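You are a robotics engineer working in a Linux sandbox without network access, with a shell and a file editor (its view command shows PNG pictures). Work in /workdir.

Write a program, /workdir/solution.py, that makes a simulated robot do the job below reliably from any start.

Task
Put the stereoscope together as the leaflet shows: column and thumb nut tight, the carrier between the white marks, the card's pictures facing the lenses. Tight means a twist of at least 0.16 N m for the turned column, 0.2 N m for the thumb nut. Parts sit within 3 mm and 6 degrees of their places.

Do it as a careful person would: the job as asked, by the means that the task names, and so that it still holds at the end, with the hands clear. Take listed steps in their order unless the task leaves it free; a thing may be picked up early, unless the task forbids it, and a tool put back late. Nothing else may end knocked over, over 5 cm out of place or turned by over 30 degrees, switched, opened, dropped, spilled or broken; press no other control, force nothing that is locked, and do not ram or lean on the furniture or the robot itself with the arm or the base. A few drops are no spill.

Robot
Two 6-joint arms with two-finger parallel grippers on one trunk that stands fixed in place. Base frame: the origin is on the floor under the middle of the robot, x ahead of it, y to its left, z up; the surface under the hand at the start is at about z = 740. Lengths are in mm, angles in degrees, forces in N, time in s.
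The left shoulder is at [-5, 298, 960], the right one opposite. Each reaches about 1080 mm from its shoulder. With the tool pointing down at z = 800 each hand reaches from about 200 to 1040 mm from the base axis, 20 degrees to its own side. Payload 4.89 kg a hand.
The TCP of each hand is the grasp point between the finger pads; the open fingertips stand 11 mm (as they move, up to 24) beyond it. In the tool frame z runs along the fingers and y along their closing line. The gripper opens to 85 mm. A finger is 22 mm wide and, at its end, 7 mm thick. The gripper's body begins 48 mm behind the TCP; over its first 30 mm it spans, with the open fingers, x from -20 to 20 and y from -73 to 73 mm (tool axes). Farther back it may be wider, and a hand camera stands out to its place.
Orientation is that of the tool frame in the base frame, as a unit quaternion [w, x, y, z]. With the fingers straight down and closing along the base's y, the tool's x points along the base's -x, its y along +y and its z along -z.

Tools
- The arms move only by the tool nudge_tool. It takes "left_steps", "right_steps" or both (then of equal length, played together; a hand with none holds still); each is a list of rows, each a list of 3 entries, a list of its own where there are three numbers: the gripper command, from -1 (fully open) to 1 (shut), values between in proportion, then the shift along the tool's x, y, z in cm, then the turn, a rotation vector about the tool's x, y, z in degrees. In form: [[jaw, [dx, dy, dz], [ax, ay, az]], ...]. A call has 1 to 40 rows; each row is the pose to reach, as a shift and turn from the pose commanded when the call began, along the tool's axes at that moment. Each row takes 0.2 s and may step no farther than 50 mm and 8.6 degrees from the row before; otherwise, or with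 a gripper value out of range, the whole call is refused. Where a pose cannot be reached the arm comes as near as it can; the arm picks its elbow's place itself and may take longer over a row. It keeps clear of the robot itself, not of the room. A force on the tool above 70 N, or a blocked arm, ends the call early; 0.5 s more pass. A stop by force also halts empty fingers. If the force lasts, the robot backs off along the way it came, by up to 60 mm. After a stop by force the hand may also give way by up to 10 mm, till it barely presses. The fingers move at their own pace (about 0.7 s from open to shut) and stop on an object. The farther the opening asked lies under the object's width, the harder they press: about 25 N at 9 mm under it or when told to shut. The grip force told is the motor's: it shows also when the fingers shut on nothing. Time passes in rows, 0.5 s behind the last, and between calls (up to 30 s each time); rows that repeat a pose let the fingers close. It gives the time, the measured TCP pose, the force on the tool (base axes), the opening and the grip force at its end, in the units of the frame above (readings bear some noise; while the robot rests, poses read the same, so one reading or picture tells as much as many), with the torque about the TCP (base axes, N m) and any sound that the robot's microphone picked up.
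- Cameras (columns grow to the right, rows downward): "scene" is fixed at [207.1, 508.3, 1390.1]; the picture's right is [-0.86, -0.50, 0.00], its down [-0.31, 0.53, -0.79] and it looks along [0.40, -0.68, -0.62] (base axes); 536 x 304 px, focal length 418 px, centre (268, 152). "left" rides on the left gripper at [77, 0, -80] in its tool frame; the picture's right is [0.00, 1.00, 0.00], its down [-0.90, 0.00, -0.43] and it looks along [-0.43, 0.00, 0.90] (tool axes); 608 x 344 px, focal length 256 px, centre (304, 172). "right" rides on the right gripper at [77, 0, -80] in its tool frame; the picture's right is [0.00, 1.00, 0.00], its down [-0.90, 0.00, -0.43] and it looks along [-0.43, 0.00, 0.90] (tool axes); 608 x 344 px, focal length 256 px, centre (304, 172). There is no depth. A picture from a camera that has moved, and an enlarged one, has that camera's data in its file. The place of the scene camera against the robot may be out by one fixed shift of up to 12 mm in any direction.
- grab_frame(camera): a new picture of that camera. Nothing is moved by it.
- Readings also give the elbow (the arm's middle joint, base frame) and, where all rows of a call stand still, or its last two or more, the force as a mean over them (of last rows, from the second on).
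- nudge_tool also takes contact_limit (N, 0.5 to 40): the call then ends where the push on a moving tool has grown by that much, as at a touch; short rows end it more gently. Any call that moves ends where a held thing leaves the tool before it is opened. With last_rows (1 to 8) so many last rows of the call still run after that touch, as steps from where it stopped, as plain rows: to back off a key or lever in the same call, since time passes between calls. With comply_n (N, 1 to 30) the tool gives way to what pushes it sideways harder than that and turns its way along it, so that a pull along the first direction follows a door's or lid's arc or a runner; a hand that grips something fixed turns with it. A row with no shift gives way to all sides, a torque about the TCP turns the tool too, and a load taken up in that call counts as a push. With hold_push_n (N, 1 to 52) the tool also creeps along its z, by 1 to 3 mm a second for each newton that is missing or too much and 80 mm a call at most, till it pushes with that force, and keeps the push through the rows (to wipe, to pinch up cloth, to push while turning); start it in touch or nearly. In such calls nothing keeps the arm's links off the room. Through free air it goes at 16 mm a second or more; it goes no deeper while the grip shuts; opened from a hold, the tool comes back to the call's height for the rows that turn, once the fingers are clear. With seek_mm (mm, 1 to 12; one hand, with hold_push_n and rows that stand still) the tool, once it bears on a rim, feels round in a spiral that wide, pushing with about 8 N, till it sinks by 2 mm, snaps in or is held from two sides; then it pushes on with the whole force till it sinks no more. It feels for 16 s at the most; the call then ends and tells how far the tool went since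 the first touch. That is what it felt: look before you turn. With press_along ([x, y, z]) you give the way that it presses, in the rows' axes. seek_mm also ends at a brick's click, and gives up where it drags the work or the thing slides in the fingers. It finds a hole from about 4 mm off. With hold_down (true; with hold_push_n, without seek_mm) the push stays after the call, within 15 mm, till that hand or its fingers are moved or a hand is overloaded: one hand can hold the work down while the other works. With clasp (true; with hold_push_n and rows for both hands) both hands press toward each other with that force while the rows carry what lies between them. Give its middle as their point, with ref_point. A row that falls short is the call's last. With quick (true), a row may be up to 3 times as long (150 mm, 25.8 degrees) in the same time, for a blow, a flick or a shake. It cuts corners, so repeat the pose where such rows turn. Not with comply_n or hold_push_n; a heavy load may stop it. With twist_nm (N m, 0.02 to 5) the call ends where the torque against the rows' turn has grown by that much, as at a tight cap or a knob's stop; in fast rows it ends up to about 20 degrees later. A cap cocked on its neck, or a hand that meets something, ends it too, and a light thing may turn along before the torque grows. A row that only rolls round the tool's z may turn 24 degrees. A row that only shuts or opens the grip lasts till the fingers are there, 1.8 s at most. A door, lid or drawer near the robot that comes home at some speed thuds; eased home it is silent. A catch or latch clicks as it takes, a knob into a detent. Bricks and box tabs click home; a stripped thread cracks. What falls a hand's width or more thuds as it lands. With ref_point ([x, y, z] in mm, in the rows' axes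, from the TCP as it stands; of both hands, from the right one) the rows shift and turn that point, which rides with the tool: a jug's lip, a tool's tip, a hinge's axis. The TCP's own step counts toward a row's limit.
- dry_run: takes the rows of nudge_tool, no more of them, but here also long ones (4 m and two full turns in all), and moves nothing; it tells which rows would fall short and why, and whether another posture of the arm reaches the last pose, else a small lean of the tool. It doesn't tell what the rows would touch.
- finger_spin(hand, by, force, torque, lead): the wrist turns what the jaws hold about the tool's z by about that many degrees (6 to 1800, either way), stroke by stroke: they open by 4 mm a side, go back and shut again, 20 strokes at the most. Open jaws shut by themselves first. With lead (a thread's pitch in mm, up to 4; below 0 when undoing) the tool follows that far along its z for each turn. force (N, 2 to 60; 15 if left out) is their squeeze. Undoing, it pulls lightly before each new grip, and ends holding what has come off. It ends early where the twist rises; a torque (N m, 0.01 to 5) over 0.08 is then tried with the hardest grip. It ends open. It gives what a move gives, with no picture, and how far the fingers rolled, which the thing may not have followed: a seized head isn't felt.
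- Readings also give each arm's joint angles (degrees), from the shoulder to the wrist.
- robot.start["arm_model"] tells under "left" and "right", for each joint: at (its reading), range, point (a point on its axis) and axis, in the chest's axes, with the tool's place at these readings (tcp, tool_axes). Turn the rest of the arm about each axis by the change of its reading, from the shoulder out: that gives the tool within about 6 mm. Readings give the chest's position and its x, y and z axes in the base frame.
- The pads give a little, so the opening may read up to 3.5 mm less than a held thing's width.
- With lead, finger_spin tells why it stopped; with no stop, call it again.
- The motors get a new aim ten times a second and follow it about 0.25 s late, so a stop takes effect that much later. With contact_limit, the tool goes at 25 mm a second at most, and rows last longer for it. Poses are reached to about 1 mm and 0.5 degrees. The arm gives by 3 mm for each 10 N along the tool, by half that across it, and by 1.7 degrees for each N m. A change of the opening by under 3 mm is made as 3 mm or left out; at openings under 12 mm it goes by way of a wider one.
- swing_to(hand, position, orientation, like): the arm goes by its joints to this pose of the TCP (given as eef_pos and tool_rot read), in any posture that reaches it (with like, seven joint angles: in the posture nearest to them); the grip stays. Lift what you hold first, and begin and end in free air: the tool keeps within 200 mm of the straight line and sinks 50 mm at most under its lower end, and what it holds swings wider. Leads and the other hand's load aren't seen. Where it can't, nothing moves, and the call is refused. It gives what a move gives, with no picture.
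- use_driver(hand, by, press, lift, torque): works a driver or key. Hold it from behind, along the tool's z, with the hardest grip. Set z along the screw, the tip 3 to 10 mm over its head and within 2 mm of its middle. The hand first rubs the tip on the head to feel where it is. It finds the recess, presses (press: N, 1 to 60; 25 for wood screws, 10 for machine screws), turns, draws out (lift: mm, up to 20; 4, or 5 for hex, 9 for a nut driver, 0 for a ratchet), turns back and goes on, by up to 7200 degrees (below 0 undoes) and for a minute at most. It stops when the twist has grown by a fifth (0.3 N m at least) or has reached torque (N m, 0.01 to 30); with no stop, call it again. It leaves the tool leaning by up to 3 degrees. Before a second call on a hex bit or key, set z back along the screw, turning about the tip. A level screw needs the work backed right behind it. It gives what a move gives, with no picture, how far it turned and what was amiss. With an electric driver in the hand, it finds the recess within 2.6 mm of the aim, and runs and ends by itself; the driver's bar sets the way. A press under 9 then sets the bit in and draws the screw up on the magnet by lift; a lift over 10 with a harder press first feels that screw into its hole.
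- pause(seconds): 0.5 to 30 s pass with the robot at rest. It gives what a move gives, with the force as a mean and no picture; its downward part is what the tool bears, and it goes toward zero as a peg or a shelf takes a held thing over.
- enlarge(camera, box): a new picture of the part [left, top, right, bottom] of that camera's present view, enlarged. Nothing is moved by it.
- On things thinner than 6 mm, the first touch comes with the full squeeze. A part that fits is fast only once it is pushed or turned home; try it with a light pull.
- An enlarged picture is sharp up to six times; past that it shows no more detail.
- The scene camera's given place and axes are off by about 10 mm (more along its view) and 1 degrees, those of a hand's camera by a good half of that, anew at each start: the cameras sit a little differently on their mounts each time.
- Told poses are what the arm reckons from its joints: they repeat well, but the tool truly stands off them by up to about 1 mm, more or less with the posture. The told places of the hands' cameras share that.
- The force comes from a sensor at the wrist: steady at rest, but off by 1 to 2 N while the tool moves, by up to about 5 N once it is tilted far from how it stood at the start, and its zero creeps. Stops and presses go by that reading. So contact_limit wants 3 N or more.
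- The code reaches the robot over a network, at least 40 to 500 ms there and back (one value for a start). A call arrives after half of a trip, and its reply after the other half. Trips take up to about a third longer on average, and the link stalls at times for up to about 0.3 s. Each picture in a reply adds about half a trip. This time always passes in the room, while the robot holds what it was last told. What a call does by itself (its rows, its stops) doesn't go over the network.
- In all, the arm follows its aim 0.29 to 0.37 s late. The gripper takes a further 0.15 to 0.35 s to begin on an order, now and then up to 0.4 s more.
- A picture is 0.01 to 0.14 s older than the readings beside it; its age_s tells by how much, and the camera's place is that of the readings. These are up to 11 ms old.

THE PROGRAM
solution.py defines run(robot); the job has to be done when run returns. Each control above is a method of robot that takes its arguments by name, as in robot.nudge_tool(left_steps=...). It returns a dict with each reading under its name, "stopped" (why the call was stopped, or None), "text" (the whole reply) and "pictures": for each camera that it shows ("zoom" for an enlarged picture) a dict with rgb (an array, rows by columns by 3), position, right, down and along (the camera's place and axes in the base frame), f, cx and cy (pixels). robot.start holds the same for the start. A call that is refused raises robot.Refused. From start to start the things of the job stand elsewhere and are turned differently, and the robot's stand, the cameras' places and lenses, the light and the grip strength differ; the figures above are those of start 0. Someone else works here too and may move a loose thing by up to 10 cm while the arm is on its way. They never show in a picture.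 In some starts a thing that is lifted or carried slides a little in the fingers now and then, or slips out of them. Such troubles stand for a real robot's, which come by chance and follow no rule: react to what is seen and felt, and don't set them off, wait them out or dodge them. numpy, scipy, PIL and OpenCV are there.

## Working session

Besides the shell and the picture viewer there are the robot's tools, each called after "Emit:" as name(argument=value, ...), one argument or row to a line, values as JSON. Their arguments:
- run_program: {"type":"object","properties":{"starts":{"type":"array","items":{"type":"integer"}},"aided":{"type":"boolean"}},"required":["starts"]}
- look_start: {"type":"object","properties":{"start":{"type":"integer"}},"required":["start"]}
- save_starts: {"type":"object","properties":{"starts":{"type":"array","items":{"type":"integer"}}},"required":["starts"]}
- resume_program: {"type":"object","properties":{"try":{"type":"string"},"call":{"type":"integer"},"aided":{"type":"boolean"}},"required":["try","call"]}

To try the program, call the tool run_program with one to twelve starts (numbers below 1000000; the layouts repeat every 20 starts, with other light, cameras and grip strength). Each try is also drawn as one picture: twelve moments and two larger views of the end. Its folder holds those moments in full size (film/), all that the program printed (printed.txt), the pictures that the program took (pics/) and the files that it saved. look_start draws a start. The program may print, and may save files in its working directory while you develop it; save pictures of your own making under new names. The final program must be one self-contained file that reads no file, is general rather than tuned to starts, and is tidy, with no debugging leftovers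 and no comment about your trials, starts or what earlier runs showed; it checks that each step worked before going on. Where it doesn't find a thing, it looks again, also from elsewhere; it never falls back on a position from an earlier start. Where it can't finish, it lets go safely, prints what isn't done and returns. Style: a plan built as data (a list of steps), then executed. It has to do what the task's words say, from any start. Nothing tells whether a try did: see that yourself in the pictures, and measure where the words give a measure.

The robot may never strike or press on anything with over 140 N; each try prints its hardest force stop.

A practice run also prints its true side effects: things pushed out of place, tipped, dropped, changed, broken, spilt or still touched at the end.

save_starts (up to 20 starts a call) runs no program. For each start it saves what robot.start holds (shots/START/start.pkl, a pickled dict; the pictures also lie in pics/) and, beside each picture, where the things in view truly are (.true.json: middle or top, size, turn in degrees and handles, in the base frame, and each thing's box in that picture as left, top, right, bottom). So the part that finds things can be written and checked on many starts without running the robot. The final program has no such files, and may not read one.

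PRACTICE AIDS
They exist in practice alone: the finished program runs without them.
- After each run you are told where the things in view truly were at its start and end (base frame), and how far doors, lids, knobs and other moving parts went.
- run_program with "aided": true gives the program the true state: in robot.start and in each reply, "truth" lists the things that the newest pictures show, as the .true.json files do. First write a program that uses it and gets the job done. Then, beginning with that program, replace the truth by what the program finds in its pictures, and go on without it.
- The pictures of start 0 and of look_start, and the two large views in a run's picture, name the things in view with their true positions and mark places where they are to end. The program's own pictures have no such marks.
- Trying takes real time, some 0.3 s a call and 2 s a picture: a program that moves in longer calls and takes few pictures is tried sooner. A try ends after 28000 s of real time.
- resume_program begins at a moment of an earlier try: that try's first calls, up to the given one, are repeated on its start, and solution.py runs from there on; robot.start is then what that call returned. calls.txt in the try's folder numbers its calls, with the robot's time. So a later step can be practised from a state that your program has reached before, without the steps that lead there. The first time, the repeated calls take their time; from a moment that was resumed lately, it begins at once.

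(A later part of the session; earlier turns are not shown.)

```bash
cd /workdir; grep -v "^    call" runs/031_start46/log.txt | cut -c1-250 | sed -n 14,140p
```

```text
  examine lens n=8 e=0.77 c=0.72 d=[-0.4 -0.3 -0.2 -0.2  0.8  2.4] at=[ 776.6 -561.1  745.8] yaw=5.6 tilt=0.8 ERR=[-3.  -1.8 -0.2] T4/0
  survey: wall -629.0 mount [-0.03 -4.07  1.73 -0.16  0.56  0.25] cpu=21.1
===== column t 44.9 call 23
  confirm#1 foot n=3 0.76 last=0.76 d=[ 0.2 -0.1  0.5  0.  -0.  -0.6] at=[ 748.7 -240.7  740.5] yaw=-16.4 tilt=0.0 ERR=[ 0.7 -0.7  0.5] T-156/0
  examine#2 column n=1 e=0.75 c=0.76 d=[ 0.3  0.2 -0.3  0.  -0.   0.5] at=[ 681.7 -367.4  739.8] yaw=-14.4 tilt=0.1 ERR=[ 0.7 -0.3 -0.2] T-70/0
  confirm#3 column n=2 0.74 last=0.74 d=[ 0.1 -0.3  0.4  0.  -0.   0. ] at=[ 681.8 -367.7  740.2] yaw=-14.4 tilt=0.1 ERR=[ 0.7 -0.6  0.2] T-70/0
  confirm#4 column n=3 0.77 last=0.81 d=[ 0.  -0.   0.2  0.  -0.   0.5] at=[ 681.8 -367.8  740.4] yaw=-13.9 tilt=0.1 ERR=[ 0.7 -0.7  0.4] T-70/0
  weigh: 0.17 
  take: right (0, 0, 75) reach 18 lean 0 cost 0.00 opening 28.9 share 0.77 TRUE-in-tool=[ 1.4  0.7 21.9] est=[ 0.5  0.  21.5] T-70/0 est-15/0 
  rolls: (-160, 160) 
  weigh: 1.16 
  grip#5 column share=0.76/0.77 change=[ 0.  0.  0. -0. -0.  0.] seen-grip=[0.  0.1 0.  0.1 0.  0. ] TRUE-in-tool=[ 0.7 -0.  22.5] est=[ 0.5  0.  21.5] T108/0 est164/0
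  confirm#6 foot n=4 0.79 last=0.79 d=[ 0.   0.1  0.1  0.   0.  -0.4] at=[ 748.7 -240.6  741.6] yaw=-17.8 tilt=0.1 ERR=[ 0.7 -0.7  1.6] T-156/0
  lower: 4.3 [ 0.2 -0.3  4.3 -0.1  0.2 -0.1] 
  examine#7 column n=1 e=0.75 c=0.58 d=[ 0.3 -0.1  0.1 -0.1 -0.   0.4] at=[ 748.5 -240.5  766.1] yaw=163.6 tilt=0.1 ERR=[ 0.5 -0.6  0.1] T120/0
  examine#8 column n=1 e=0.76 c=0.58 d=[ 0.3  0.1  0.2 -0.1 -0.1  0.4] at=[ 748.3 -240.4  766.2] yaw=163.6 tilt=0.2 ERR=[ 0.4 -0.5  0.2] T120/0
  fits: column True [ 0.3 -0.1  0.1 -0.1 -0.  -0. ] 
===== rail t 163.9 call 65
  choose_bearing: 40.0 cpu=39.6
  confirm#9 column n=2 0.73 last=0.72 d=[ 0.1 -0.   0.9 -0.   0.1  0.9] at=[ 748.4 -240.4  766.9] yaw=164.6 tilt=0.1 ERR=[ 0.3 -0.4  0.9] T120/0
  examine#10 rail n=1 e=0.84 c=0.77 d=[ 0.3 -0.4  1.8  0.1 -0.  -0.1] at=[ 880.5 -235.6  741.7] yaw=-90.1 tilt=0.1 ERR=[ 0.5 -0.6  1.7] T-90/0
  confirm#11 rail n=2 0.84 last=0.81 d=[-0.   0.   0.   0.1 -0.  -0. ] at=[ 880.6 -235.5  741.7] yaw=-90.1 tilt=0.2 ERR=[ 0.5 -0.5  1.7] T-90/0
  confirm#12 rail n=3 0.83 last=0.77 d=[-0.  -0.1  0.1  0.1 -0.   0. ] at=[ 880.5 -235.5  741.8] yaw=-90.1 tilt=0.2 ERR=[ 0.4 -0.5  1.8] T-90/0
  weigh: 0.27 
  take: right (12, 0, 8) reach 5.5 lean 0 cost 0.54 opening 32.0 share 0.83 TRUE-in-tool=[ 2.6 -0.6 16.4] est=[ 2.1  0.  14.6] T-90/0 est-90/0 
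  weigh: 1.67 
  grip#13 rail share=0.79/0.83 change=[-0.  0.  0.  0. -0.  0.] seen-grip=[-0.9  0.   0.3  0.1 -0.2  0.2] TRUE-in-tool=[ 2.7  0.6 16.2] est=[ 2.1  0.  14.6] T40/0 est40/0
  confirm#14 foot n=3 0.79 last=0.78 d=[-0.1 -0.   0.2 -0.   0.   0.1] at=[ 748.6 -240.6  741.8] yaw=-17.6 tilt=0.0 ERR=[ 0.6 -0.6  1.8] T-156/0
  lower: 1.8 [ 0.2  0.   1.8 -0.1  0.1  0.2] 
  examine#15 rail n=1 e=0.80 c=0.72 d=[ 0.4  0.1  1.1  0.  -0.4  0.1] at=[ 748.5 -240.1  861.1] yaw=40.3 tilt=0.4 ERR=[0.1 0.3 1.2] T40/0
  examine#16 rail n=1 e=0.82 c=0.71 d=[-0.2  0.4 -0.1  1.6 -0.6  0.1] at=[ 748.1 -240.1  861.7] yaw=40.3 tilt=1.5 ERR=[-0.2  0.1  1.8] T40/0
  fits: rail True [ 0.4  0.1  1.1  0.  -0.4  0. ] 
===== nut t 247.2 call 90
  confirm#17 column n=2 0.70 last=0.67 d=[-0.2 -0.3  0.6  0.1  0.1  1.1] at=[ 748.6 -240.2  766.6] yaw=165.6 tilt=0.1 ERR=[ 0.6 -0.1  0.6] T120/0
  examine#18 nut n=1 e=0.90 c=0.36 d=[-0.   0.4  0.2  0.   0.   0.9] at=[ 566.6 -444.1  740.2] yaw=-13.3 tilt=0.0 ERR=[ 0.6 -0.1  0.2] T-96/0
  confirm#19 nut n=2 0.86 last=0.79 d=[ 0.6 -0.7  1.5  0.  -0.   0.3] at=[ 567.  -444.9  741.6] yaw=-13.0 tilt=0.0 ERR=[ 1.  -0.9  1.6] T-96/0
  confirm#20 nut n=3 0.87 last=0.83 d=[-0.1 -0.   0.1  0.  -0.   0.7] at=[ 566.9 -445.   741.7] yaw=-12.2 tilt=0.0 ERR=[ 0.9 -1.   1.7] T-96/0
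  weigh: -0.11 
  take: right (0, 0, 9) reach 5.5 lean 0 cost 0.22 opening 26.9 share 0.87 TRUE-in-tool=[ 1.1 -0.  21.9] est=[ 0.3  0.  20.2] T-96/0 est-13/0 
  rolls: (-160, 160) 
  weigh: 0.84 
  grip#21 nut share=0.90/0.87 change=[ 0.  0. -0. -0.  0.  0.] seen-grip=[ 1.2  0.  -1.5 -0.  -1.1  0. ] TRUE-in-tool=[-0.1 -0.  22. ] est=[ 0.3  0.  20.2] T81/0 est164/0
  confirm#22 foot n=3 0.81 last=0.81 d=[ 0.1  0.3  0.   0.   0.  -0.2] at=[ 748.8 -240.4  741.9] yaw=-17.9 tilt=0.1 ERR=[ 0.8 -0.4  1.9] T-156/0
  lower: 9.6 [-0.   0.5  9.6  0.1  0.1 -0. ] 
#### nut: the right arm was stopped (stopped in row 3 (right hand): the force on the tool changed by as much as was asked; the commanded pose now lies on the row's line, as far along as the tool got)
  grip#23 nut share=0.85/0.87 change=[ 0.  0. -0. -0.  0.  0.] seen-grip=[ 1.2  0.  -1.5 -0.  -1.1  0. ] TRUE-in-tool=[ 0.8 -0.  21.5] est=[ 0.3  0.  20.2] T-95/0 est-12/0
  lower: -0.0 [ 0.1 -0.  -0.  -0.1 -0.2  0.1] 
  examine foot n=8 e=0.80 c=0.77 d=[-0.7 -0.9  1.  -0.   0.2 -0.3] at=[ 747.9 -241.1  742.8] yaw=-18.2 tilt=0.1 ERR=[ 0.9 -1.1  2.8] T-156/0
  follow_rail: at=[ 747.4 -240.8  862.1] yaw=40.3 tilt=0.5 ERR=[ 1.  -1.2  2.1] T40/0 cpu=4.6
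  examine holder n=8 e=0.60 c=0.60 d=[ 0.7 -0.7  1.9 -0.   0.   0. ] at=[ 812.9 -513.9  742.1] yaw=3.4 tilt=0.3
  examine leaflet n=8 e=0.62 c=0.76 d=[ 2.3 -4.6  0.4 -0.1 -0.   0.1] at=[ 940.2 -293.7  740.5] yaw=-2.7 tilt=0.3
  examine hood n=8 e=0.71 c=0.71 d=[ 1.   0.7  0.7 -0.  -0.   0.1] at=[590.4 -85.9 741.8] yaw=-67.3 tilt=0.1 ERR=[ 1.4 -0.9  1.6] T-68/0
  examine nut n=8 e=0.70 c=0.58 d=[-0.   0.2 -0.1 -0.  -0.   0.3] at=[ 567.1 -444.8  741.6] yaw=-11.8 tilt=0.2 ERR=[ 0.  -0.8  1.6] T-94/0
  examine carrier n=8 e=0.67 c=0.60 d=[ 0.7 -1.6  2.2 -0.1 -0.1 -0.3] at=[870.3  36.4 741.8] yaw=4.2 tilt=0.2 ERR=[ 1.2 -1.5  1.8] T5/0
  examine board n=8 e=0.72 c=0.59 d=[ 0.3 -1.5  2.1 -0.1 -0.2 -0.2] at=[961.   11.  742.1] yaw=8.7 tilt=0.6 ERR=[ 1.6 -2.   2.1] T-171/0
  examine fin n=8 e=0.69 c=0.65 d=[-0.8 -1.4  1.1 -0.1 -0.   0.1] at=[809.  -11.9 741.3] yaw=66.5 tilt=0.1 ERR=[ 2.  -0.9  1.3] T67/0
  examine card n=8 e=0.81 c=0.74 facing=2.83 d=[ 0.4 -1.   2.3 -0.1 -0.3  0.2] at=[ 846.  -511.6  748.8] yaw=3.5 tilt=1.3 ERR=[ 0.  -1.6  3.3] T4/0
  examine lens n=8 e=0.69 c=0.74 d=[-0.  -0.3  0.5  0.6  0.5 -0.1] at=[ 774.4 -470.   746. ] yaw=6.0 tilt=1.0 ERR=[ 0.7 -1.4  0. ] T4/0
  examine lens n=8 e=0.74 c=0.71 d=[ 0.6 -1.2  1.  -0.3 -0.1  0.6] at=[ 780.  -560.8  747.1] yaw=6.4 tilt=0.5 ERR=[ 0.2 -1.6  1.1] T4/0
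  survey: wall -632.0 mount [ 0.22 -4.67  1.14 -0.45  0.47  0.34] cpu=13.0
===== nut t 355.7 call 141
  stages: 0 [] cpu=26.3
  drag: right at [ 566. -445.  780.] z [ 0.  0. -1.] way [-11.71  58.85   0.  ] 
  examine foot n=8 e=0.83 c=0.74 d=[-0.1 -0.   0.5 -0.   0.2  0.1] at=[ 747.7 -241.   743.3] yaw=-18.1 tilt=0.3 ERR=[ 0.8 -1.1  3.3] T-156/0
  follow_rail: at=[ 747.3 -240.6  862.2] yaw=40.3 tilt=0.5 ERR=[ 1.  -1.1  2.2] T40/0 cpu=4.5
  examine holder n=8 e=0.61 c=0.57 d=[-0.5  0.8  1.  -0.  -0.  -0. ] at=[ 812.4 -513.2  743.1] yaw=3.4 tilt=0.3
  examine leaflet n=8 e=0.61 c=0.75 d=[-0.3  0.7  0.5 -0.  -0.  -0. ] at=[ 940.  -293.1  741. ] yaw=-2.7 tilt=0.3
  examine hood n=8 e=0.71 c=0.70 d=[-0.  -0.1  0.3 -0.  -0.  -0. ] at=[590.2 -85.9 742.1] yaw=-67.4 tilt=0.1 ERR=[ 1.3 -0.9  1.8] T-68/0
  examine nut n=8 e=0.69 c=0.53 d=[ 0.8 -1.9  0.1 -0.  -0.  -0.1] at=[ 555.7 -388.   741.7] yaw=-11.9 tilt=0.2 ERR=[0.7 0.1 1.7] T-94/0
  examine carrier n=8 e=0.67 c=0.61 d=[-0.4 -0.5  0.9 -0.1 -0.1 -0. ] at=[870.   35.9 742.7] yaw=4.2 tilt=0.3 ERR=[ 0.8 -2.   2.7] T5/0
  examine board n=8 e=0.73 c=0.60 d=[-0.1 -0.1  0.6 -0.  -0.1 -0. ] at=[960.8  10.9 742.7] yaw=8.7 tilt=0.7 ERR=[ 1.4 -2.1  2.7] T-171/0
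  examine fin n=8 e=0.70 c=0.67 d=[ 0.  -0.   0.5 -0.  -0.  -0.2] at=[809.  -11.9 741.8] yaw=66.3 tilt=0.2 ERR=[ 1.9 -0.9  1.8] T67/0
  examine card n=8 e=0.82 c=0.73 facing=2.81 d=[-0.2  0.9  1.1  0.2 -0.2 -0. ] at=[ 845.7 -510.8  749.9] yaw=3.4 tilt=1.1 ERR=[-0.4 -0.9  4.4] T4/0
  examine lens n=8 e=0.68 c=0.76 d=[-0.1  0.2  0.5 -0.   0.  -0.1] at=[ 774.3 -469.8  746.6] yaw=5.9 tilt=0.9 ERR=[ 0.5 -1.2  0.6] T4/0
  examine lens n=8 e=0.75 c=0.72 d=[ 0.2 -0.3  0.6 -0.6 -0.3 -0.2] at=[ 780.3 -561.2  747.7] yaw=6.2 tilt=1.0 ERR=[ 0.3 -1.6  1.7] T4/0
  survey: wall -632.0 mount [ 0.22 -4.67  1.14 -0.45  0.47  0.34] cpu=12.6
===== nut t 436.1 call 166
  stages: 0 [] cpu=26.5
  drag: right at [ 555. -388.  780.] z [ 0.  0. -1.] way [-11.71  58.85   0.  ] 
  examine foot n=8 e=0.82 c=0.75 d=[ 0.   0.1  0.1 -0.   0.2  0. ] at=[ 747.8 -240.9  743.4] yaw=-18.0 tilt=0.5 ERR=[ 1.  -1.   3.4] T-156/0
  follow_rail: at=[ 747.4 -240.7  862.1] yaw=40.3 tilt=0.6 ERR=[ 1.1 -1.2  2.1] T40/0 cpu=4.2
  examine holder n=8 e=0.62 c=0.59 d=[-0.1  0.   0.3  0.  -0.1 -0.1] at=[ 812.3 -513.2  743.4] yaw=3.4 tilt=0.3
  examine leaflet n=8 e=0.62 c=0.78 d=[-0.1  0.1  0.4 -0.1 -0.   0. ] at=[ 939.9 -293.   741.5] yaw=-2.7 tilt=0.4
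  examine hood n=8 e=0.70 c=0.70 d=[-0.  -0.   0.2 -0.  -0.   0.2] at=[590.2 -85.9 742.2] yaw=-67.2 tilt=0.2 ERR=[ 1.2 -0.8  2. ] T-68/0
  examine nut n=8 e=0.71 c=0.52 d=[ 2.1 -2.5 -0.3 -0.  -0.   0.3] at=[ 545.6 -332.   741.4] yaw=-11.5 tilt=0.2 ERR=[0.6 0.  1.4] T-94/0
  examine carrier n=8 e=0.68 c=0.61 d=[-0.  -0.   0.3 -0.1 -0.  -0. ] at=[869.9  35.9 742.9] yaw=4.2 tilt=0.4 ERR=[ 0.8 -2.   2.9] T5/0
  examine board n=8 e=0.73 c=0.61 d=[ 0.   0.1  0.1 -0.  -0.1  0. ] at=[960.9  11.  742.9] yaw=8.7 tilt=0.8 ERR=[ 1.3 -2.   2.8] T-171/0
  examine fin n=8 e=0.70 c=0.66 d=[-0.  -0.   0.3 -0.  -0.   0.3] at=[809.  -11.9 742.1] yaw=66.6 tilt=0.2 ERR=[ 1.9 -0.9  2.1] T67/0
  examine card n=8 e=0.83 c=0.74 facing=2.83 d=[-0.  -0.2  0.  -0.1  0.  -0. ] at=[ 845.7 -511.   749.9] yaw=3.4 tilt=1.2 ERR=[-0.4 -1.   4.4] T4/0
  examine lens n=8 e=0.69 c=0.75 d=[ 0.1 -0.1  0.6 -0.1 -0.2  0.1] at=[ 774.4 -469.9  747.2] yaw=6.0 tilt=0.7 ERR=[ 0.6 -1.3  1.2] T4/0
  examine lens n=8 e=0.77 c=0.74 d=[-0.1  0.2  0.3 -0.  -0.  -0.3] at=[ 780.2 -561.   748. ] yaw=5.9 tilt=1.1 ERR=[ 0.1 -1.4  2. ] T4/0
  survey: wall -632.0 mount [ 0.22 -4.67  1.14 -0.45  0.47  0.34] cpu=13.1
===== nut t 516.4 call 191
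  stages: 0 [] cpu=25.4
  drag: right at [ 545. -332.  780.] z [ 0.  0. -1.] way [11.71 58.85  0.  ] 
  examine foot n=8 e=0.82 c=0.74 d=[-0.1 -0.1 -0.  -0.   0.1 -0. ] at=[ 747.7 -241.   743.4] yaw=-18.1 tilt=0.6 ERR=[ 0.9 -1.1  3.4] T-156/0
  follow_rail: at=[ 747.3 -240.7  862.1] yaw=40.3 tilt=0.7 ERR=[ 1.  -1.1  2. ] T40/0 cpu=4.6
  examine holder n=8 e=0.60 c=0.58 d=[ 0.   0.3  0.2  0.  -0.1  0. ] at=[ 812.3 -512.8  743.6] yaw=3.4 tilt=0.3
  examine leaflet n=8 e=0.62 c=0.75 d=[-0.2  0.1  0.4 -0.  -0.   0. ] at=[ 939.7 -292.9  741.8] yaw=-2.7 tilt=0.4
  examine hood n=8 e=0.70 c=0.71 d=[ 0.2 -0.1 -0.  -0.  -0.  -0.1] at=[590.2 -86.1 742.2] yaw=-67.3 tilt=0.2 ERR=[ 1.2 -1.   2. ] T-68/0
  examine nut n=8 e=0.73 c=0.49 d=[ 0.5 -4.7 -0.  -0.  -0.  -0.1] at=[ 556.8 -277.8  741.4] yaw=-11.7 tilt=0.2 ERR=[ 0.8 -0.8  1.4] T-94/0
  examine carrier n=8 e=0.68 c=0.61 d=[-0.2 -0.3  0.2 -0.  -0.   0. ] at=[869.7  35.6 743.1] yaw=4.2 tilt=0.4 ERR=[ 0.6 -2.3  3.1] T5/0
  examine board n=8 e=0.73 c=0.60 d=[-0.1 -0.2  0.1 -0.  -0.1 -0.1] at=[960.8  10.8 742.9] yaw=8.7 tilt=0.9 ERR=[ 1.2 -2.2  2.9] T-171/0
  examine fin n=8 e=0.71 c=0.65 d=[-0.1 -0.   0.3 -0.  -0.  -0.1] at=[809.  -12.  742.4] yaw=66.5 tilt=0.2 ERR=[ 1.9 -1.   2.4] T67/0
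  examine card n=8 e=0.83 c=0.74 facing=2.83 d=[ 0.4 -0.  -0.   0.1 -0.3  0. ] at=[ 846.1 -511.   749.9] yaw=3.4 tilt=0.9 ERR=[-0.2 -1.1  4.4] T4/0
  examine lens n=8 e=0.72 c=0.75 d=[ 0.2 -0.1  0.2 -0.1 -0.2 -0.1] at=[ 774.6 -470.   747.3] yaw=5.9 tilt=0.6 ERR=[ 0.7 -1.3  1.3] T4/0
  examine lens n=8 e=0.78 c=0.73 d=[ 0.2 -0.3  0.1 -0.2 -0.2  0.1] at=[ 780.5 -561.3  748.1] yaw=5.9 tilt=1.3 ERR=[ 0.3 -1.6  2.1] T4/0
  survey: wall -632.0 mount [ 0.22 -4.67  1.14 -0.45  0.47  0.34] cpu=13.8
===== nut t 596.2 call 216
  stages: 0 [] cpu=24.9
  drag: right at [ 556. -278.  780.] z [ 0.  0. -1.] way [11.71 58.85  0.  ] 
  examine foot n=8 e=0.83 c=0.75 d=[-0.1 -0.1  0.2 -0.   0.1  0.1] at=[ 747.6 -241.1  743.5] yaw=-18.0 tilt=0.7 ERR=[ 0.9 -1.1  3.5] T-156/0
  follow_rail: at=[ 747.2 -240.7  862.4] yaw=40.3 tilt=0.6 ERR=[ 0.9 -1.1  2.3] T40/0 cpu=4.7
  examine holder n=8 e=0.61 c=0.59 d=[-0.2  0.1  0.4  0.  -0.1 -0. ] at=[ 812.  -512.7  743.9] yaw=3.4 tilt=0.3
  examine leaflet n=8 e=0.62 c=0.76 d=[-0.2  0.3  0.3 -0.   0.  -0.1] at=[ 939.4 -292.6  742.1] yaw=-2.8 tilt=0.4
  examine hood n=8 e=0.71 c=0.70 d=[ 0.   0.3 -0.2 -0.  -0.   0. ] at=[590.5 -86.  742.1] yaw=-67.3 tilt=0.3 ERR=[ 1.5 -0.9  1.8] T-68/0
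  examine nut n=8 e=0.71 c=0.45 d=[-0.2 -3.6  0.4  0.   0.  -0.1] at=[ 567.6 -222.4  741.8] yaw=-11.8 tilt=0.2 ERR=[ 0.6 -0.4  1.8] T-94/0
  examine carrier n=8 e=0.67 c=0.62 d=[ 0.1  0.2 -0.1 -0.1 -0.   0. ] at=[869.8  35.8 743. ] yaw=4.2 tilt=0.5 ERR=[ 0.6 -2.1  3. ] T5/0
  examine board n=8 e=0.74 c=0.58 d=[ 0.2  0.1 -0.2 -0.  -0.1 -0. ] at=[961.   10.9 742.7] yaw=8.6 tilt=1.0 ERR=[ 1.3 -2.1  2.7] T-171/0
  examine fin n=8 e=0.71 c=0.68 d=[-0.1  0.1  0.1 -0.  -0.   0.1] at=[808.9 -12.1 742.5] yaw=66.6 tilt=0.3 ERR=[ 1.7 -1.1  2.5] T67/0
  examine card n=8 e=0.82 c=0.74 facing=2.85 d=[-0.8  0.5  0.4  0.1  0.3  0.1] at=[ 845.3 -510.5  750.3] yaw=3.5 tilt=1.2 ERR=[-0.8 -0.7  4.8] T4/0
  examine lens n=8 e=0.70 c=0.74 d=[-0.4  0.4  0.3  0.1  0.  -0.1] at=[ 774.2 -469.6  747.7] yaw=5.8 tilt=0.7 ERR=[ 0.3 -1.   1.7] T4/0
  examine lens n=8 e=0.75 c=0.73 d=[-0.3  0.2  0.3 -0.   0.1 -0. ] at=[ 780.2 -561.1  748.3] yaw=5.9 tilt=1.3 ERR=[-0.  -1.4  2.3] T4/0
  survey: wall -632.0 mount [ 0.22 -4.67  1.14 -0.45  0.47  0.34] cpu=13.8
===== nut t 675.7 call 241
  stages: 0 [] cpu=28.5
  drag: right at [ 567. -223.  780.] z [ 0.  0. -1.] way [-58.85  11.71   0.  ] 
```

View /workdir/runs/031_start46/film.png

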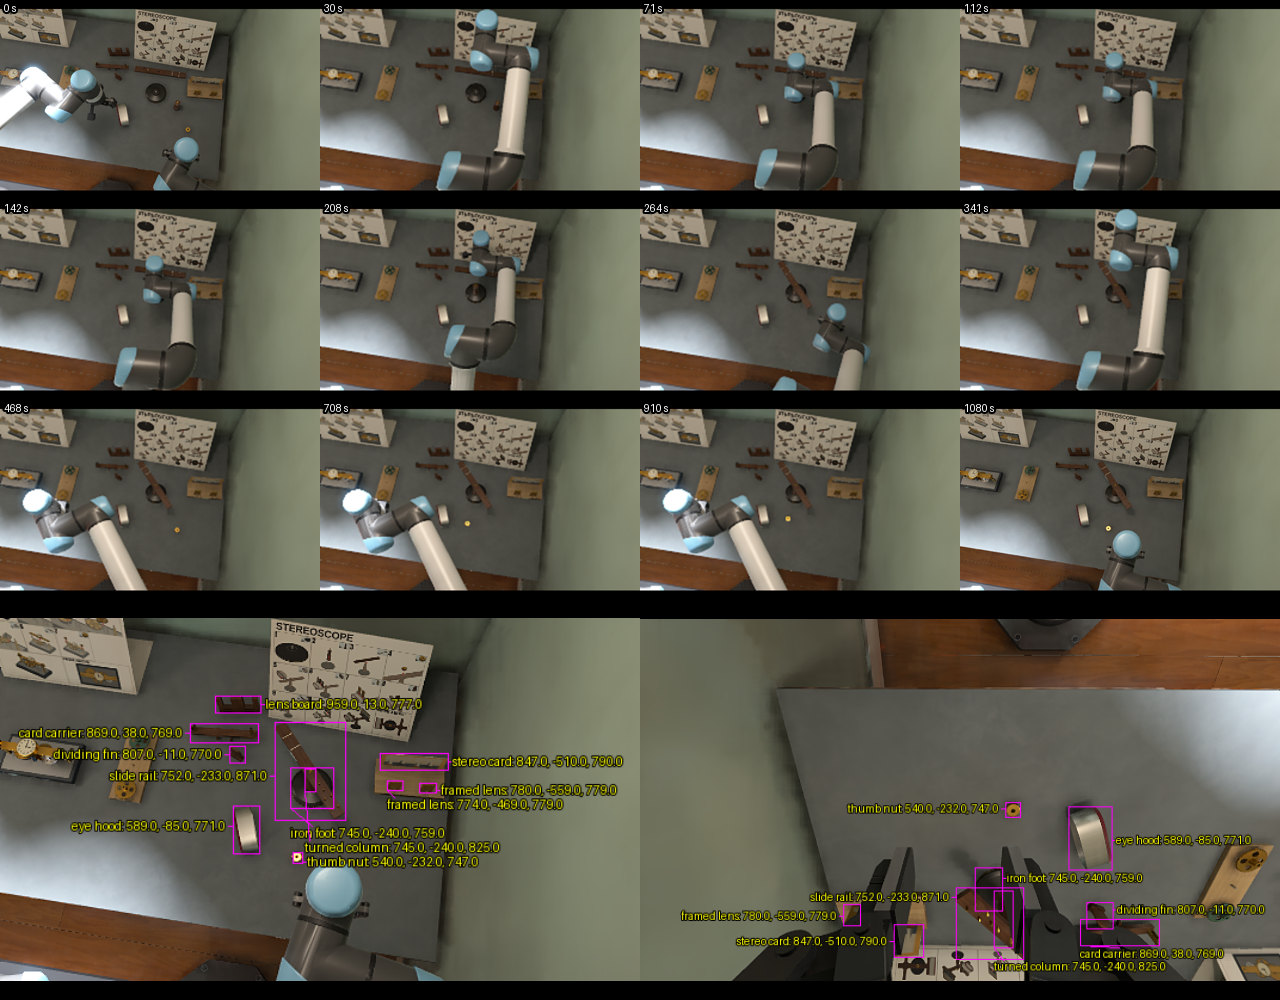

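```bash
cd /workdir; awk '/===== nut/{c++} c==1' runs/031_start46/log.txt | cut -c1-260 | sed -n 18,50p; echo; grep -v "^    call" runs/031_start52/log.txt | grep -v "^  examine [a-z]* n=8"| cut -c1-200 | grep "lower\|feel\|fits\|====\|####\|grip#"
```

```text
    call106 t=278.3 r pause {'seconds': 0.8} pos=[566.7, -445.0, 798.6] F=[0.0, -0.7, -1.0] T=0.0 o=26.9  
  weigh: 0.84 
    call107 t=285.2 r  {'quick': False} pos=[769.9, -341.2, 938.7] F=[-1.0, -0.3, -0.8] T=0.01 o=26.9  
    call108 t=287.0 r  {'quick': False} pos=[787.1, -332.0, 944.0] F=[0.2, -0.4, -0.6] T=0.0 o=26.9  
  grip#21 nut share=0.90/0.87 change=[ 0.  0. -0. -0.  0.  0.] seen-grip=[ 1.2  0.  -1.5 -0.  -1.1  0. ] TRUE-in-tool=[-0.1 -0.  22. ] est=[ 0.3  0.  20.2] T81/0 est164/0
    call110 t=293.3 r  {'quick': False, 'contact_limit': 6} pos=[748.3, -240.0, 929.2] F=[-0.2, -0.8, -0.6] T=0.01 o=26.9  
  confirm#22 foot n=3 0.81 last=0.81 d=[ 0.1  0.3  0.   0.   0.  -0.2] at=[ 748.8 -240.4  741.9] yaw=-17.9 tilt=0.1 ERR=[ 0.8 -0.4  1.9] T-156/0
    call112 t=296.0 r  {'contact_limit': 8} pos=[748.3, -240.0, 916.2] F=[-0.7, -0.3, -0.5] T=0.02 o=26.9  
    call113 t=298.7 r  {'contact_limit': 3.5} pos=[748.2, -240.3, 908.8] F=[-1.1, -1.2, -0.4] T=0.0 o=26.9 stopped in row 9 (right hand): the force on the tool changed by as much as was asked; the  
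  lower: 9.6 [-0.   0.5  9.6  0.1  0.1 -0. ] 
    call114 t=300.2 r  {'contact_limit': 8} pos=[748.2, -240.4, 908.8] F=[-1.0, -0.3, 0.1] T=0.01 o=26.9 stopped in row 3 (right hand): the force on the tool changed by as much as was asked; the  
#### nut: the right arm was stopped (stopped in row 3 (right hand): the force on the tool changed by as much as was asked; the commanded pose now lies on the row's line, as far along as the tool got)
    call115 t=303.2 r  {} pos=[747.9, -240.2, 978.8] F=[-0.2, -0.1, -0.6] T=-0.01 o=26.9  
    call116 t=309.2 r  {'quick': False} pos=[581.5, -429.6, 879.6] F=[-0.3, -0.1, -0.8] T=0.01 o=26.9  
    call117 t=311.7 r  {'quick': False} pos=[566.7, -445.2, 814.5] F=[0.2, -0.6, -0.8] T=0.02 o=26.9  
  grip#23 nut share=0.85/0.87 change=[ 0.  0. -0. -0.  0.  0.] seen-grip=[ 1.2  0.  -1.5 -0.  -1.1  0. ] TRUE-in-tool=[ 0.8 -0.  21.5] est=[ 0.3  0.  20.2] T-95/0 est-12/0
    call119 t=314.1 r  {'quick': False} pos=[567.7, -445.0, 798.3] F=[-0.2, -0.5, -0.2] T=0.02 o=26.9  
    call120 t=316.3 r  {'contact_limit': 8} pos=[566.8, -444.5, 779.2] F=[-0.4, -0.8, -0.8] T=0.01 o=26.9  
    call121 t=318.2 r  {} pos=[567.1, -444.5, 779.0] F=[-0.5, -0.1, -0.5] T=0.01 o=26.9  
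    call122 t=322.3 r  {'contact_limit': 3.5} pos=[567.2, -445.0, 768.9] F=[-0.4, 0.4, 0.0] T=0.02 o=26.9 stopped in row 16 (right hand): the force on the tool changed by as much as was asked; the 
  lower: -0.0 [ 0.1 -0.  -0.  -0.1 -0.2  0.1] 
    call123 t=323.9 r  {} pos=[567.3, -445.0, 768.9] F=[-0.4, 0.3, -0.1] T=0.01 o=40.6  
    call124 t=326.3 r  {} pos=[567.5, -445.0, 838.7] F=[-0.5, -0.5, 0.0] T=0.0 o=40.6  
    call125 t=327.9 r  {} pos=[567.6, -445.1, 838.8] F=[-0.1, -0.4, 0.4] T=0.01 o=0.0  
    call126 t=331.6 r  {'quick': True} pos=[451.7, -151.3, 1101.1] F=[-0.6, -0.2, -0.3] T=0.01 o=0.0  
    call128 t=334.6 r  {'quick': True} pos=[450.8, -350.4, 1100.9] F=[0.0, 0.4, 0.1] T=-0.02 o=0.0  
    call130 t=337.9 r  {'quick': True} pos=[700.7, -320.8, 1100.0] F=[-0.2, 0.1, -0.5] T=0.0 o=0.0  
    call132 t=340.6 r  {'quick': True} pos=[790.2, -279.8, 1099.5] F=[-1.1, -0.1, -0.4] T=-0.01 o=0.0  
    call134 t=343.8 r  {'quick': True} pos=[720.7, -250.4, 1100.6] F=[0.2, -1.0, -0.5] T=0.01 o=0.0  
    call136 t=348.1 r  {'quick': True} pos=[721.0, -19.8, 1100.2] F=[-0.7, -0.8, 0.2] T=0.01 o=0.0  
    call138 t=352.5 r  {'quick': True} pos=[620.8, 149.6, 1099.9] F=[-0.4, -0.5, 0.4] T=0.01 o=0.0  
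    call140 t=355.7 r  {'quick': True} pos=[449.9, 60.1, 1099.4] F=[0.3, -0.5, -0.4] T=0.02 o=0.0  
  examine foot n=8 e=0.80 c=0.77 d=[-0.7 -0.9  1.  -0.   0.2 -0.3] at=[ 747.9 -241.1  742.8] yaw=-18.2 tilt=0.1 ERR=[ 0.9 -1.1  2.8] T-156/0

===== column t 37.2 call 23
  grip#4 column share=0.70/0.72 change=[ 0.  0.  0. -0. -0.  0.] seen-grip=[ 0.9 -0.1 -0.3 -0.   0.5  0. ] TRUE-in-tool=[-15.    0.2   5. ] est=[-13.8   0.    4.9] T150/0 est-30/0
  lower: -1.0 [ 0.2 -0.2 -1.  -0.  -0.2  0.1] 
===== column t 93.9 call 44
  grip#9 column share=0.87/0.85 change=[-0. -0.  0.  0.  0. -0.] seen-grip=[ 0.3 -0.2 -1.5 -0.1  0.2  0. ] TRUE-in-tool=[ 0.2  0.2 22.1] est=[ 0.3  0.  21.7] T-71/0 est169/0
  lower: 4.0 [ 0.2  0.4  4.   0.2 -0.1 -0.1] 
  fits: column True [ 0.2  0.  -0.5 -0.   0.   0. ] 
===== rail t 182.1 call 82
  grip#17 rail share=0.89/0.83 change=[-0.  0.  0. -0. -0. -0.] seen-grip=[-0.1 -0.  -0.6 -0.   0.1  0.1] TRUE-in-tool=[-2.3 -0.4 14.8] est=[-2.2  0.  14.7] T120/0 est120/0
  lower: 0.7 [ 0.1 -0.3  0.7  0.  -0.3  0.2] 
  fits: rail True [-0.3 -0.5 -0.5  0.  -0.3  0. ] 
===== nut t 262.2 call 109
  grip#25 nut share=0.86/0.89 change=[-0.  0.  0.  0. -0. -0.] seen-grip=[ 1.2  0.  -1.9 -0.  -0.9 -0. ] TRUE-in-tool=[-0.7 -0.  21.4] est=[-0.4  0.  20.7] T68/0 est168/0
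  lower: 8.2 [ 0.2 -0.1  8.2 -0.1 -0.2 -0.4] 
  fits: nut True [-0.1 -0.6 -0.2 -0.1  0.   0. ] 
===== hood t 393.9 call 167
  grip#33 hood share=0.70/0.67 change=[-0.  0.  0.  0.  0.  0.] seen-grip=[ 0.1  0.4 -0.5  0.8 -0.  -0.3] TRUE-in-tool=[ 0.8  0.  25.2] est=[ 0.3  0.  24.5] T108/0 est109/0
  lower: 0.3 [-0.1 -0.2  0.3  0.  -0.1 -0.1] 
  fits: hood True [-0.4 -0.8  0.4  0.   0.  -0.4] 
===== board t 448.0 call 196
  grip#41 board share=0.86/0.85 change=[ 0.  0.  0.  0. -0.  0.] seen-grip=[-0.7 -0.3 -0.8 -0.1  0.6 -0.1] TRUE-in-tool=[ 0.6  0.  51.2] est=[-0.1  0.  51.6] T-71/0 est109/0
  lower: 0.2 [-0.1  0.7  0.2  0.1  0.1 -0.1] 
  fits: board True [-0.1 -0.  -0.5 -0.  -0.1 -0.1] 
===== lens 1 t 500.0 call 223
  grip#49 lens share=0.89/0.85 change=[ 0. -0.  0. -0.  0. -0.] seen-grip=[-0.5 -1.1 -0.5 -0.6  0.5 -0. ] TRUE-in-tool=[ 5.9 -0.3 46.7] est=[ 5.7  0.  46.6] T108/0 est108/0
  lower: -0.3 [-0.2 -0.4 -0.3 -0.3  0.   0.1] 
  fits: lens 1 True [-0.3 -0.2 -0.   0.  -0.  -0.3] 
===== lens 2 t 557.8 call 252
  grip#57 lens share=0.88/0.85 change=[ 0.  0.  0.  0. -0.  0.] seen-grip=[ 0.3 -0.9 -0.9 -0.1 -0.3 -0. ] TRUE-in-tool=[10.9 -0.3 45. ] est=[10.7  0.  45. ] T109/0 est108/0
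  lower: 0.4 [-0.3 -0.1  0.4  0.1 -0.1  0.2] 
  fits: lens 2 True [-0.2  0.5 -0.1  0.  -0.  -0. ] 
===== fin t 610.8 call 280
  grip#65 fin share=0.89/0.91 change=[0. 0. 0. 0. 0. 0.] seen-grip=[-0.2  0.3 -1.1  0.4  0.   0.2] TRUE-in-tool=[ 1.1 -0.3 29. ] est=[ 0.3  0.  28. ] T109/0 est-71/0
  lower: 0.5 [ 0.  -0.2  0.5  0.1  0.2  0.1] 
  fits: fin True [-0.3  0.1 -0.1  0.  -0.   0. ] 
===== carrier t 663.6 call 307
  grip#73 carrier share=0.90/0.87 change=[ 0.  0.  0. -0.  0.  0.] seen-grip=[ 0.1 -0.4 -1.  -0.4  0.  -0. ] TRUE-in-tool=[ 0.6 -0.7  9.9] est=[-0.1  0.   9.6] T109/0 est109/0
  lower: 0.2 [ 0.2 -0.2  0.2 -0.1 -0.3 -0.2] 
  fits: carrier True [ 0.  -0.4 -0.4  0.1 -0.1  0.1] 
===== card t 705.2 call 332
  grip#81 card share=0.69/0.67 change=[-0. -0.  0.  0. -0. -0.] seen-grip=[ 0.1 -0.   0.3 -0.2 -0.1  0. ] TRUE-in-tool=[ 7.9 -0.6 45.7] est=[ 7.1  0.  46.9] T109/0 est109/0
  lower: -0.6 [ 0.1 -0.1 -0.6 -0.2  0.2 -0.2] 
  fits: card True [ 0.2  0.3  0.  -0.   0.2  0. ] 
===== inspect t 759.8 call 361
  fits: hood True [-1.3 -0.2  0.6  0.1  0.  -0.4] 
  fits: board True [-0.3  0.4 -0.4 -0.1  0.2 -0.1] 
  fits: lens 1 True [-0.4  0.1 -1.   0.5  0.4 -0.2] 
  fits: lens 2 True [ 0.1  0.1 -0.5 -0.   0.1 -0.3] 
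  fits: fin True [ 0.   0.1 -0.6  0.2  0.1  0. ] 
  fits: carrier True [ 0.  -0.2  1.1 -0.  -0.3  0. ] 
  fits: card True [ 0.4  1.  -0.2 -0.   0.1  0.1] 
#### The stereoscope is put together.
```

```bash
cd /workdir; awk '/===== nut/{c++} c>=7' runs/031_start46/log.txt | grep -v "examine [a-z]* n=8\|quick': True" | cut -c1-240 | head -60; grep -h "lower:" runs/02[3-9]*/log.txt | head -40
```

```text
===== nut t 750.6 call 264
  stages: 0 [] cpu=27.2
  drag: right at [ 488. -242.  779.] z [ 0.  0. -1.] way [58.85 11.71  0.  ] 
    call265 t=782.6 r  {} pos=[449.8, 59.7, 1099.5] F=[-0.2, -0.5, 0.3] T=0.02 o=0.0  
    call267 t=790.3 r  {'contact_limit': 5} pos=[487.3, -242.6, 791.5] F=[-0.3, -0.6, 0.3] T=0.02 o=0.0  
    call268 t=793.5 r  {'contact_limit': 3} pos=[487.5, -242.7, 778.6] F=[0.5, 0.0, 0.7] T=0.01 o=0.0 stopped in row 12 (right hand): the force on the tool changed by as much as was asked; the 
    call269 t=796.5 r  {'hold_push_n': 4} pos=[545.9, -230.9, 778.7] F=[-2.5, -1.1, 4.0] T=0.02 o=0.0  
    call270 t=798.1 r  {} pos=[546.0, -230.8, 793.7] F=[-0.4, -0.5, 0.4] T=0.0 o=0.0  
    call271 t=799.3 r  {} pos=[545.9, -230.8, 793.7] F=[-0.4, -0.3, 0.2] T=-0.01 o=0.0  
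    call272 t=801.6 r  {} pos=[545.9, -230.7, 864.4] F=[-0.4, -0.3, 0.1] T=0.0 o=0.0  
    call273 t=802.9 r  {} pos=[545.9, -230.7, 864.3] F=[-0.4, -0.2, 0.5] T=0.01 o=0.0  
  follow_rail: at=[ 747.4 -240.7  862.2] yaw=40.3 tilt=0.6 ERR=[ 1.  -1.2  2.1] T40/0 cpu=4.3
  survey: wall -632.0 mount [ 0.22 -4.67  1.14 -0.45  0.47  0.34] cpu=13.0
===== nut t 830.3 call 289
  stages: 0 [] cpu=27.2
  drag: right at [ 541. -232.  780.] z [ 0.  0. -1.] way [58.85 11.71  0.  ] 
    call290 t=862.0 r  {} pos=[450.2, 59.7, 1099.9] F=[0.3, -0.3, 0.9] T=0.01 o=0.0  
    call292 t=869.6 r  {'contact_limit': 5} pos=[540.9, -231.9, 791.7] F=[0.1, -0.2, 0.7] T=0.03 o=0.0  
    call293 t=872.8 r  {'contact_limit': 3} pos=[541.4, -231.9, 778.9] F=[-0.4, -0.2, 2.0] T=0.03 o=0.0 stopped in row 12 (right hand): the force on the tool changed by as much as was asked; the 
    call294 t=876.0 r  {'hold_push_n': 4} pos=[599.8, -220.5, 778.7] F=[-2.3, -1.4, 4.8] T=0.01 o=0.0  
    call295 t=877.6 r  {} pos=[599.8, -220.2, 794.2] F=[0.0, -1.0, 0.1] T=0.01 o=0.0  
    call296 t=878.9 r  {} pos=[599.8, -220.2, 794.2] F=[-0.2, -0.7, 0.2] T=0.0 o=0.0  
    call297 t=881.0 r  {} pos=[599.6, -220.2, 864.2] F=[0.4, -0.2, -0.2] T=0.0 o=0.0  
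    call298 t=882.2 r  {} pos=[599.6, -220.2, 864.2] F=[0.3, -0.4, 0.1] T=0.0 o=0.0  
  follow_rail: at=[ 747.4 -240.8  862.1] yaw=40.3 tilt=0.6 ERR=[ 1.1 -1.3  2. ] T40/0 cpu=4.8
  survey: wall -632.0 mount [ 0.22 -4.67  1.14 -0.45  0.47  0.34] cpu=13.9
===== nut t 909.6 call 314
  stages: 0 [] cpu=30.9
  drag: right at [ 595. -221.  780.] z [ 0.  0. -1.] way [-58.85 -11.71   0.  ] 
    call315 t=941.5 r  {} pos=[449.9, 59.7, 1100.1] F=[0.1, -0.1, -0.1] T=0.01 o=0.0  
    call317 t=949.0 r  {'contact_limit': 5} pos=[595.7, -220.9, 791.8] F=[-0.3, -0.4, 1.0] T=0.02 o=0.0  
    call318 t=952.3 r  {'contact_limit': 3} pos=[595.7, -220.5, 778.8] F=[0.0, -0.9, 1.2] T=0.02 o=0.0 stopped in row 12 (right hand): the force on the tool changed by as much as was asked; the 
    call319 t=955.5 r  {'hold_push_n': 4} pos=[537.4, -232.5, 778.6] F=[1.2, 0.6, 2.9] T=0.02 o=0.0  
    call320 t=957.1 r  {} pos=[536.8, -232.5, 793.8] F=[0.4, -0.1, -0.1] T=0.0 o=0.0  
    call321 t=958.3 r  {} pos=[536.8, -232.5, 793.7] F=[0.2, 0.0, -0.2] T=-0.01 o=0.0  
    call322 t=960.5 r  {} pos=[536.4, -232.7, 863.8] F=[-0.1, -0.5, -0.3] T=-0.01 o=0.0  
    call323 t=961.7 r  {} pos=[536.5, -232.7, 863.8] F=[-0.2, -0.4, -0.2] T=0.0 o=0.0  
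  follow_rail: at=[ 747.4 -240.8  861.9] yaw=40.3 tilt=0.6 ERR=[ 1.1 -1.2  1.8] T40/0 cpu=4.1
  survey: wall -632.0 mount [ 0.22 -4.67  1.14 -0.45  0.47  0.34] cpu=13.3
===== nut t 989.1 call 339
  confirm#24 column n=2 0.62 last=0.71 d=[ 1.7  0.7  0.8  0.1 -0.  -0.1] at=[ 746.8 -240.5  766.8] yaw=165.5 tilt=0.1 ERR=[-0.2 -0.4  0.8] T120/0
  examine#25 nut n=1 e=0.81 c=0.64 d=[ 0.1  0.1 -0.1  0.   0.   0.2] at=[ 540.9 -232.2  741.6] yaw=165.3 tilt=0.8 ERR=[ 0.9 -0.1  1.6] T-94/0
    call347 t=1019.2 r  {} pos=[541.2, -232.5, 838.5] F=[-0.3, -0.3, 0.1] T=0.02 o=40.2  
  confirm#26 nut n=2 0.83 last=0.81 d=[ 0.  -0.1  0.   0.   0.  -1.2] at=[ 540.9 -232.3  741.6] yaw=14.1 tilt=0.8 ERR=[ 1.  -0.2  1.6] T-94/0
    call349 t=1024.7 r  {'contact_limit': 5} pos=[541.5, -232.3, 769.0] F=[-0.4, -0.4, 0.6] T=0.03 o=40.2  
    call350 t=1026.5 r  {} pos=[540.7, -232.4, 769.2] F=[-0.4, -0.3, 0.4] T=0.01 o=40.2  
  confirm#27 nut n=3 0.84 last=0.84 d=[-0.   0.  -0.1  0.  -0.  -0.7] at=[ 540.9 -232.3  741.5] yaw=13.5 tilt=0.8 ERR=[ 1.  -0.2  1.5] T-94/0
    call352 t=1029.0 r pause {'seconds': 0.8} pos=[540.7, -232.4, 769.2] F=[-0.6, -0.6, 0.4] T=0.01 o=40.2  
  weigh: -0.27 
    call353 t=1030.6 r  {} pos=[540.7, -232.4, 769.2] F=[-0.9, -0.4, 0.3] T=0.01 o=26.9  
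  take: right (0, 0, 9) reach 5.5 lean 0 cost 0.52 opening 26.9 share 0.86 TRUE-in-tool=[ 0.6  0.5 22.2] est=[-0.2  0.  20.7] T-94/0 est14/0 
  rolls: (-160, 160) 
    call355 t=1033.2 r  {} pos=[540.5, -232.2, 798.6] F=[-0.1, -0.3, -0.4] T=0.0 o=26.9  
    call356 t=1034.9 r pause {'seconds': 0.8} pos=[540.5, -232.2, 798.5] F=[-0.3, -0.2, -0.6] T=0.0 o=26.9  
  weigh: 0.48 
    call357 t=1041.0 r  {'quick': False} pos=[655.3, -201.5, 944.7] F=[-0.3, -0.8, -1.5] T=0.01 o=26.9  
  grip#28 nut share=0.87/0.86 change=[ 0. -0.  0. -0. -0. -0.] seen-grip=[ 1.4 -0.  -1.2 -0.1 -1.1 -0. ] TRUE-in-tool=[-1.4 -0.2 22.7] est=[-0.2  0.  20.7] T56/0 est163/0
    call359 t=1047.3 r  {'quick': False, 'contact_limit': 6} pos=[746.9, -240.2, 929.8] F=[-0.3, -0.1, -0.4] T=0.01 o=26.9  
  confirm#29 foot n=3 0.80 last=0.82 d=[-0.6  0.4 -1.3  0.  -0.  -0.9] at=[ 747.3 -240.5  742. ] yaw=-17.8 tilt=1.1 ERR=[ 0.6 -0.6  2. ] T-156/0
    call361 t=1050.1 r  {'contact_limit': 8} pos=[747.2, -240.2, 916.3] F=[0.0, -0.7, -0.1] T=0.02 o=26.9  
  lower: 2.8 [-0.2  0.2  2.8 -0.   0.1  0.1] 
  lower: -0.0 [-0.   0.4 -0.   0.2  0.  -0.1] 
  lower: 7.1 [0.  0.4 7.1 0.1 0.1 0.1] 
  lower: 0.2 [-0.3  0.2  0.2 -0.1 -0.1 -0.2] 
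  lower: -0.4 [-0.2 -0.4 -0.4 -0.3 -0.1  0.1] 
  lower: 52.2 [-0.2 -0.1 52.2  0.   0.2 -0.2] 
  lower: 51.8 [-0.1  0.  51.8  0.2 -0.2  0. ] 
  lower: 54.4 [-0.  -0.5 54.4 -0.  -0.   0.2] 
  lower: 1.0 [ 0.1  0.2  1.  -0.1 -0.   0.1] 
  lower: -1.7 [-0.1 -0.9 -1.7 -0.2 -0.1  0.1] 
  lower: -0.9 [ 0.  -0.4 -0.9 -0.3  0.   0.1] 
  lower: -0.6 [ 0.1  0.2 -0.6  0.   0.2 -0.2] 
  lower: -0.4 [-0.3 -0.  -0.4 -0.1  0.1 -0.1] 
  lower: 4.3 [-0.5 -0.2  4.3 -0.4  0.3 -0.2] 
  lower: 3.1 [-0.2 -0.5  3.1 -0.1 -0.1  0.2] 
  lower: -0.3 [ 0.1  0.3 -0.3 -0.2 -0.1  0.1] 
  lower: -0.8 [ 0.2 -0.3 -0.8 -0.3  0.3 -0.1] 
  lower: 7.8 [ 0.8  0.3  7.8  0.2 -0.2 -0.1] 
  lower: 0.3 [ 0.  -0.3  0.3  0.1 -0.1  0.1] 
  lower: 3.5 [ 0.1  0.4  3.5  0.1  0.3 -0.2] 
  lower: 0.8 [ 0.3 -0.7  0.8 -0.2 -0.1 -0.1] 
  lower: 8.7 [ 0.5 -0.2  8.7  0.  -0.1 -0.2] 
  lower: 1.6 [ 0.4 -0.6  1.6 -0.  -0.4  0.1] 
  lower: 1.0 [-0.4 -0.5  1.  -0.2 -0.2 -0.1] 
  lower: 54.0 [-0.1  0.4 54.   0.3  0.  -0.1] 
  lower: 53.8 [-0.4  0.1 53.8 -0.4  0.   0. ] 
  lower: 53.8 [ 0.  -0.6 53.8  0.2  0.  -0.1] 
  lower: 54.0 [ 0.1  0.3 54.  -0.1 -0.   0. ] 
  lower: 54.1 [-0.1 -0.2 54.1 -0.1 -0.   0. ] 
  lower: 53.8 [ 0.1  0.2 53.8 -0.1 -0.   0. ] 
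  lower: 53.8 [-0.1  0.2 53.8 -0.3 -0.2 -0. ] 
  lower: 53.9 [ 0.1 -0.1 53.9  0.   0.2 -0. ] 
  lower: 53.8 [-0.4  0.3 53.8  0.   0.2 -0. ] 
  lower: 53.8 [ 0.5 -0.5 53.8  0.1 -0.4 -0. ] 
  lower: 53.9 [-0.5  0.1 53.9  0.   0.2 -0. ] 
  lower: 53.9 [-0.1  0.3 53.9  0.   0.2 -0. ] 
  lower: 53.7 [ 0.6 -0.2 53.7 -0.2 -0.3 -0.1] 
  lower: 53.8 [ 0.2 -0.4 53.8  0.   0.1 -0.1] 
  lower: 54.0 [ 0.3 -0.3 54.  -0.2 -0.3  0.4] 
  lower: -0.2 [-0.6  0.7 -0.2  0.2  0.  -0.1] 
```

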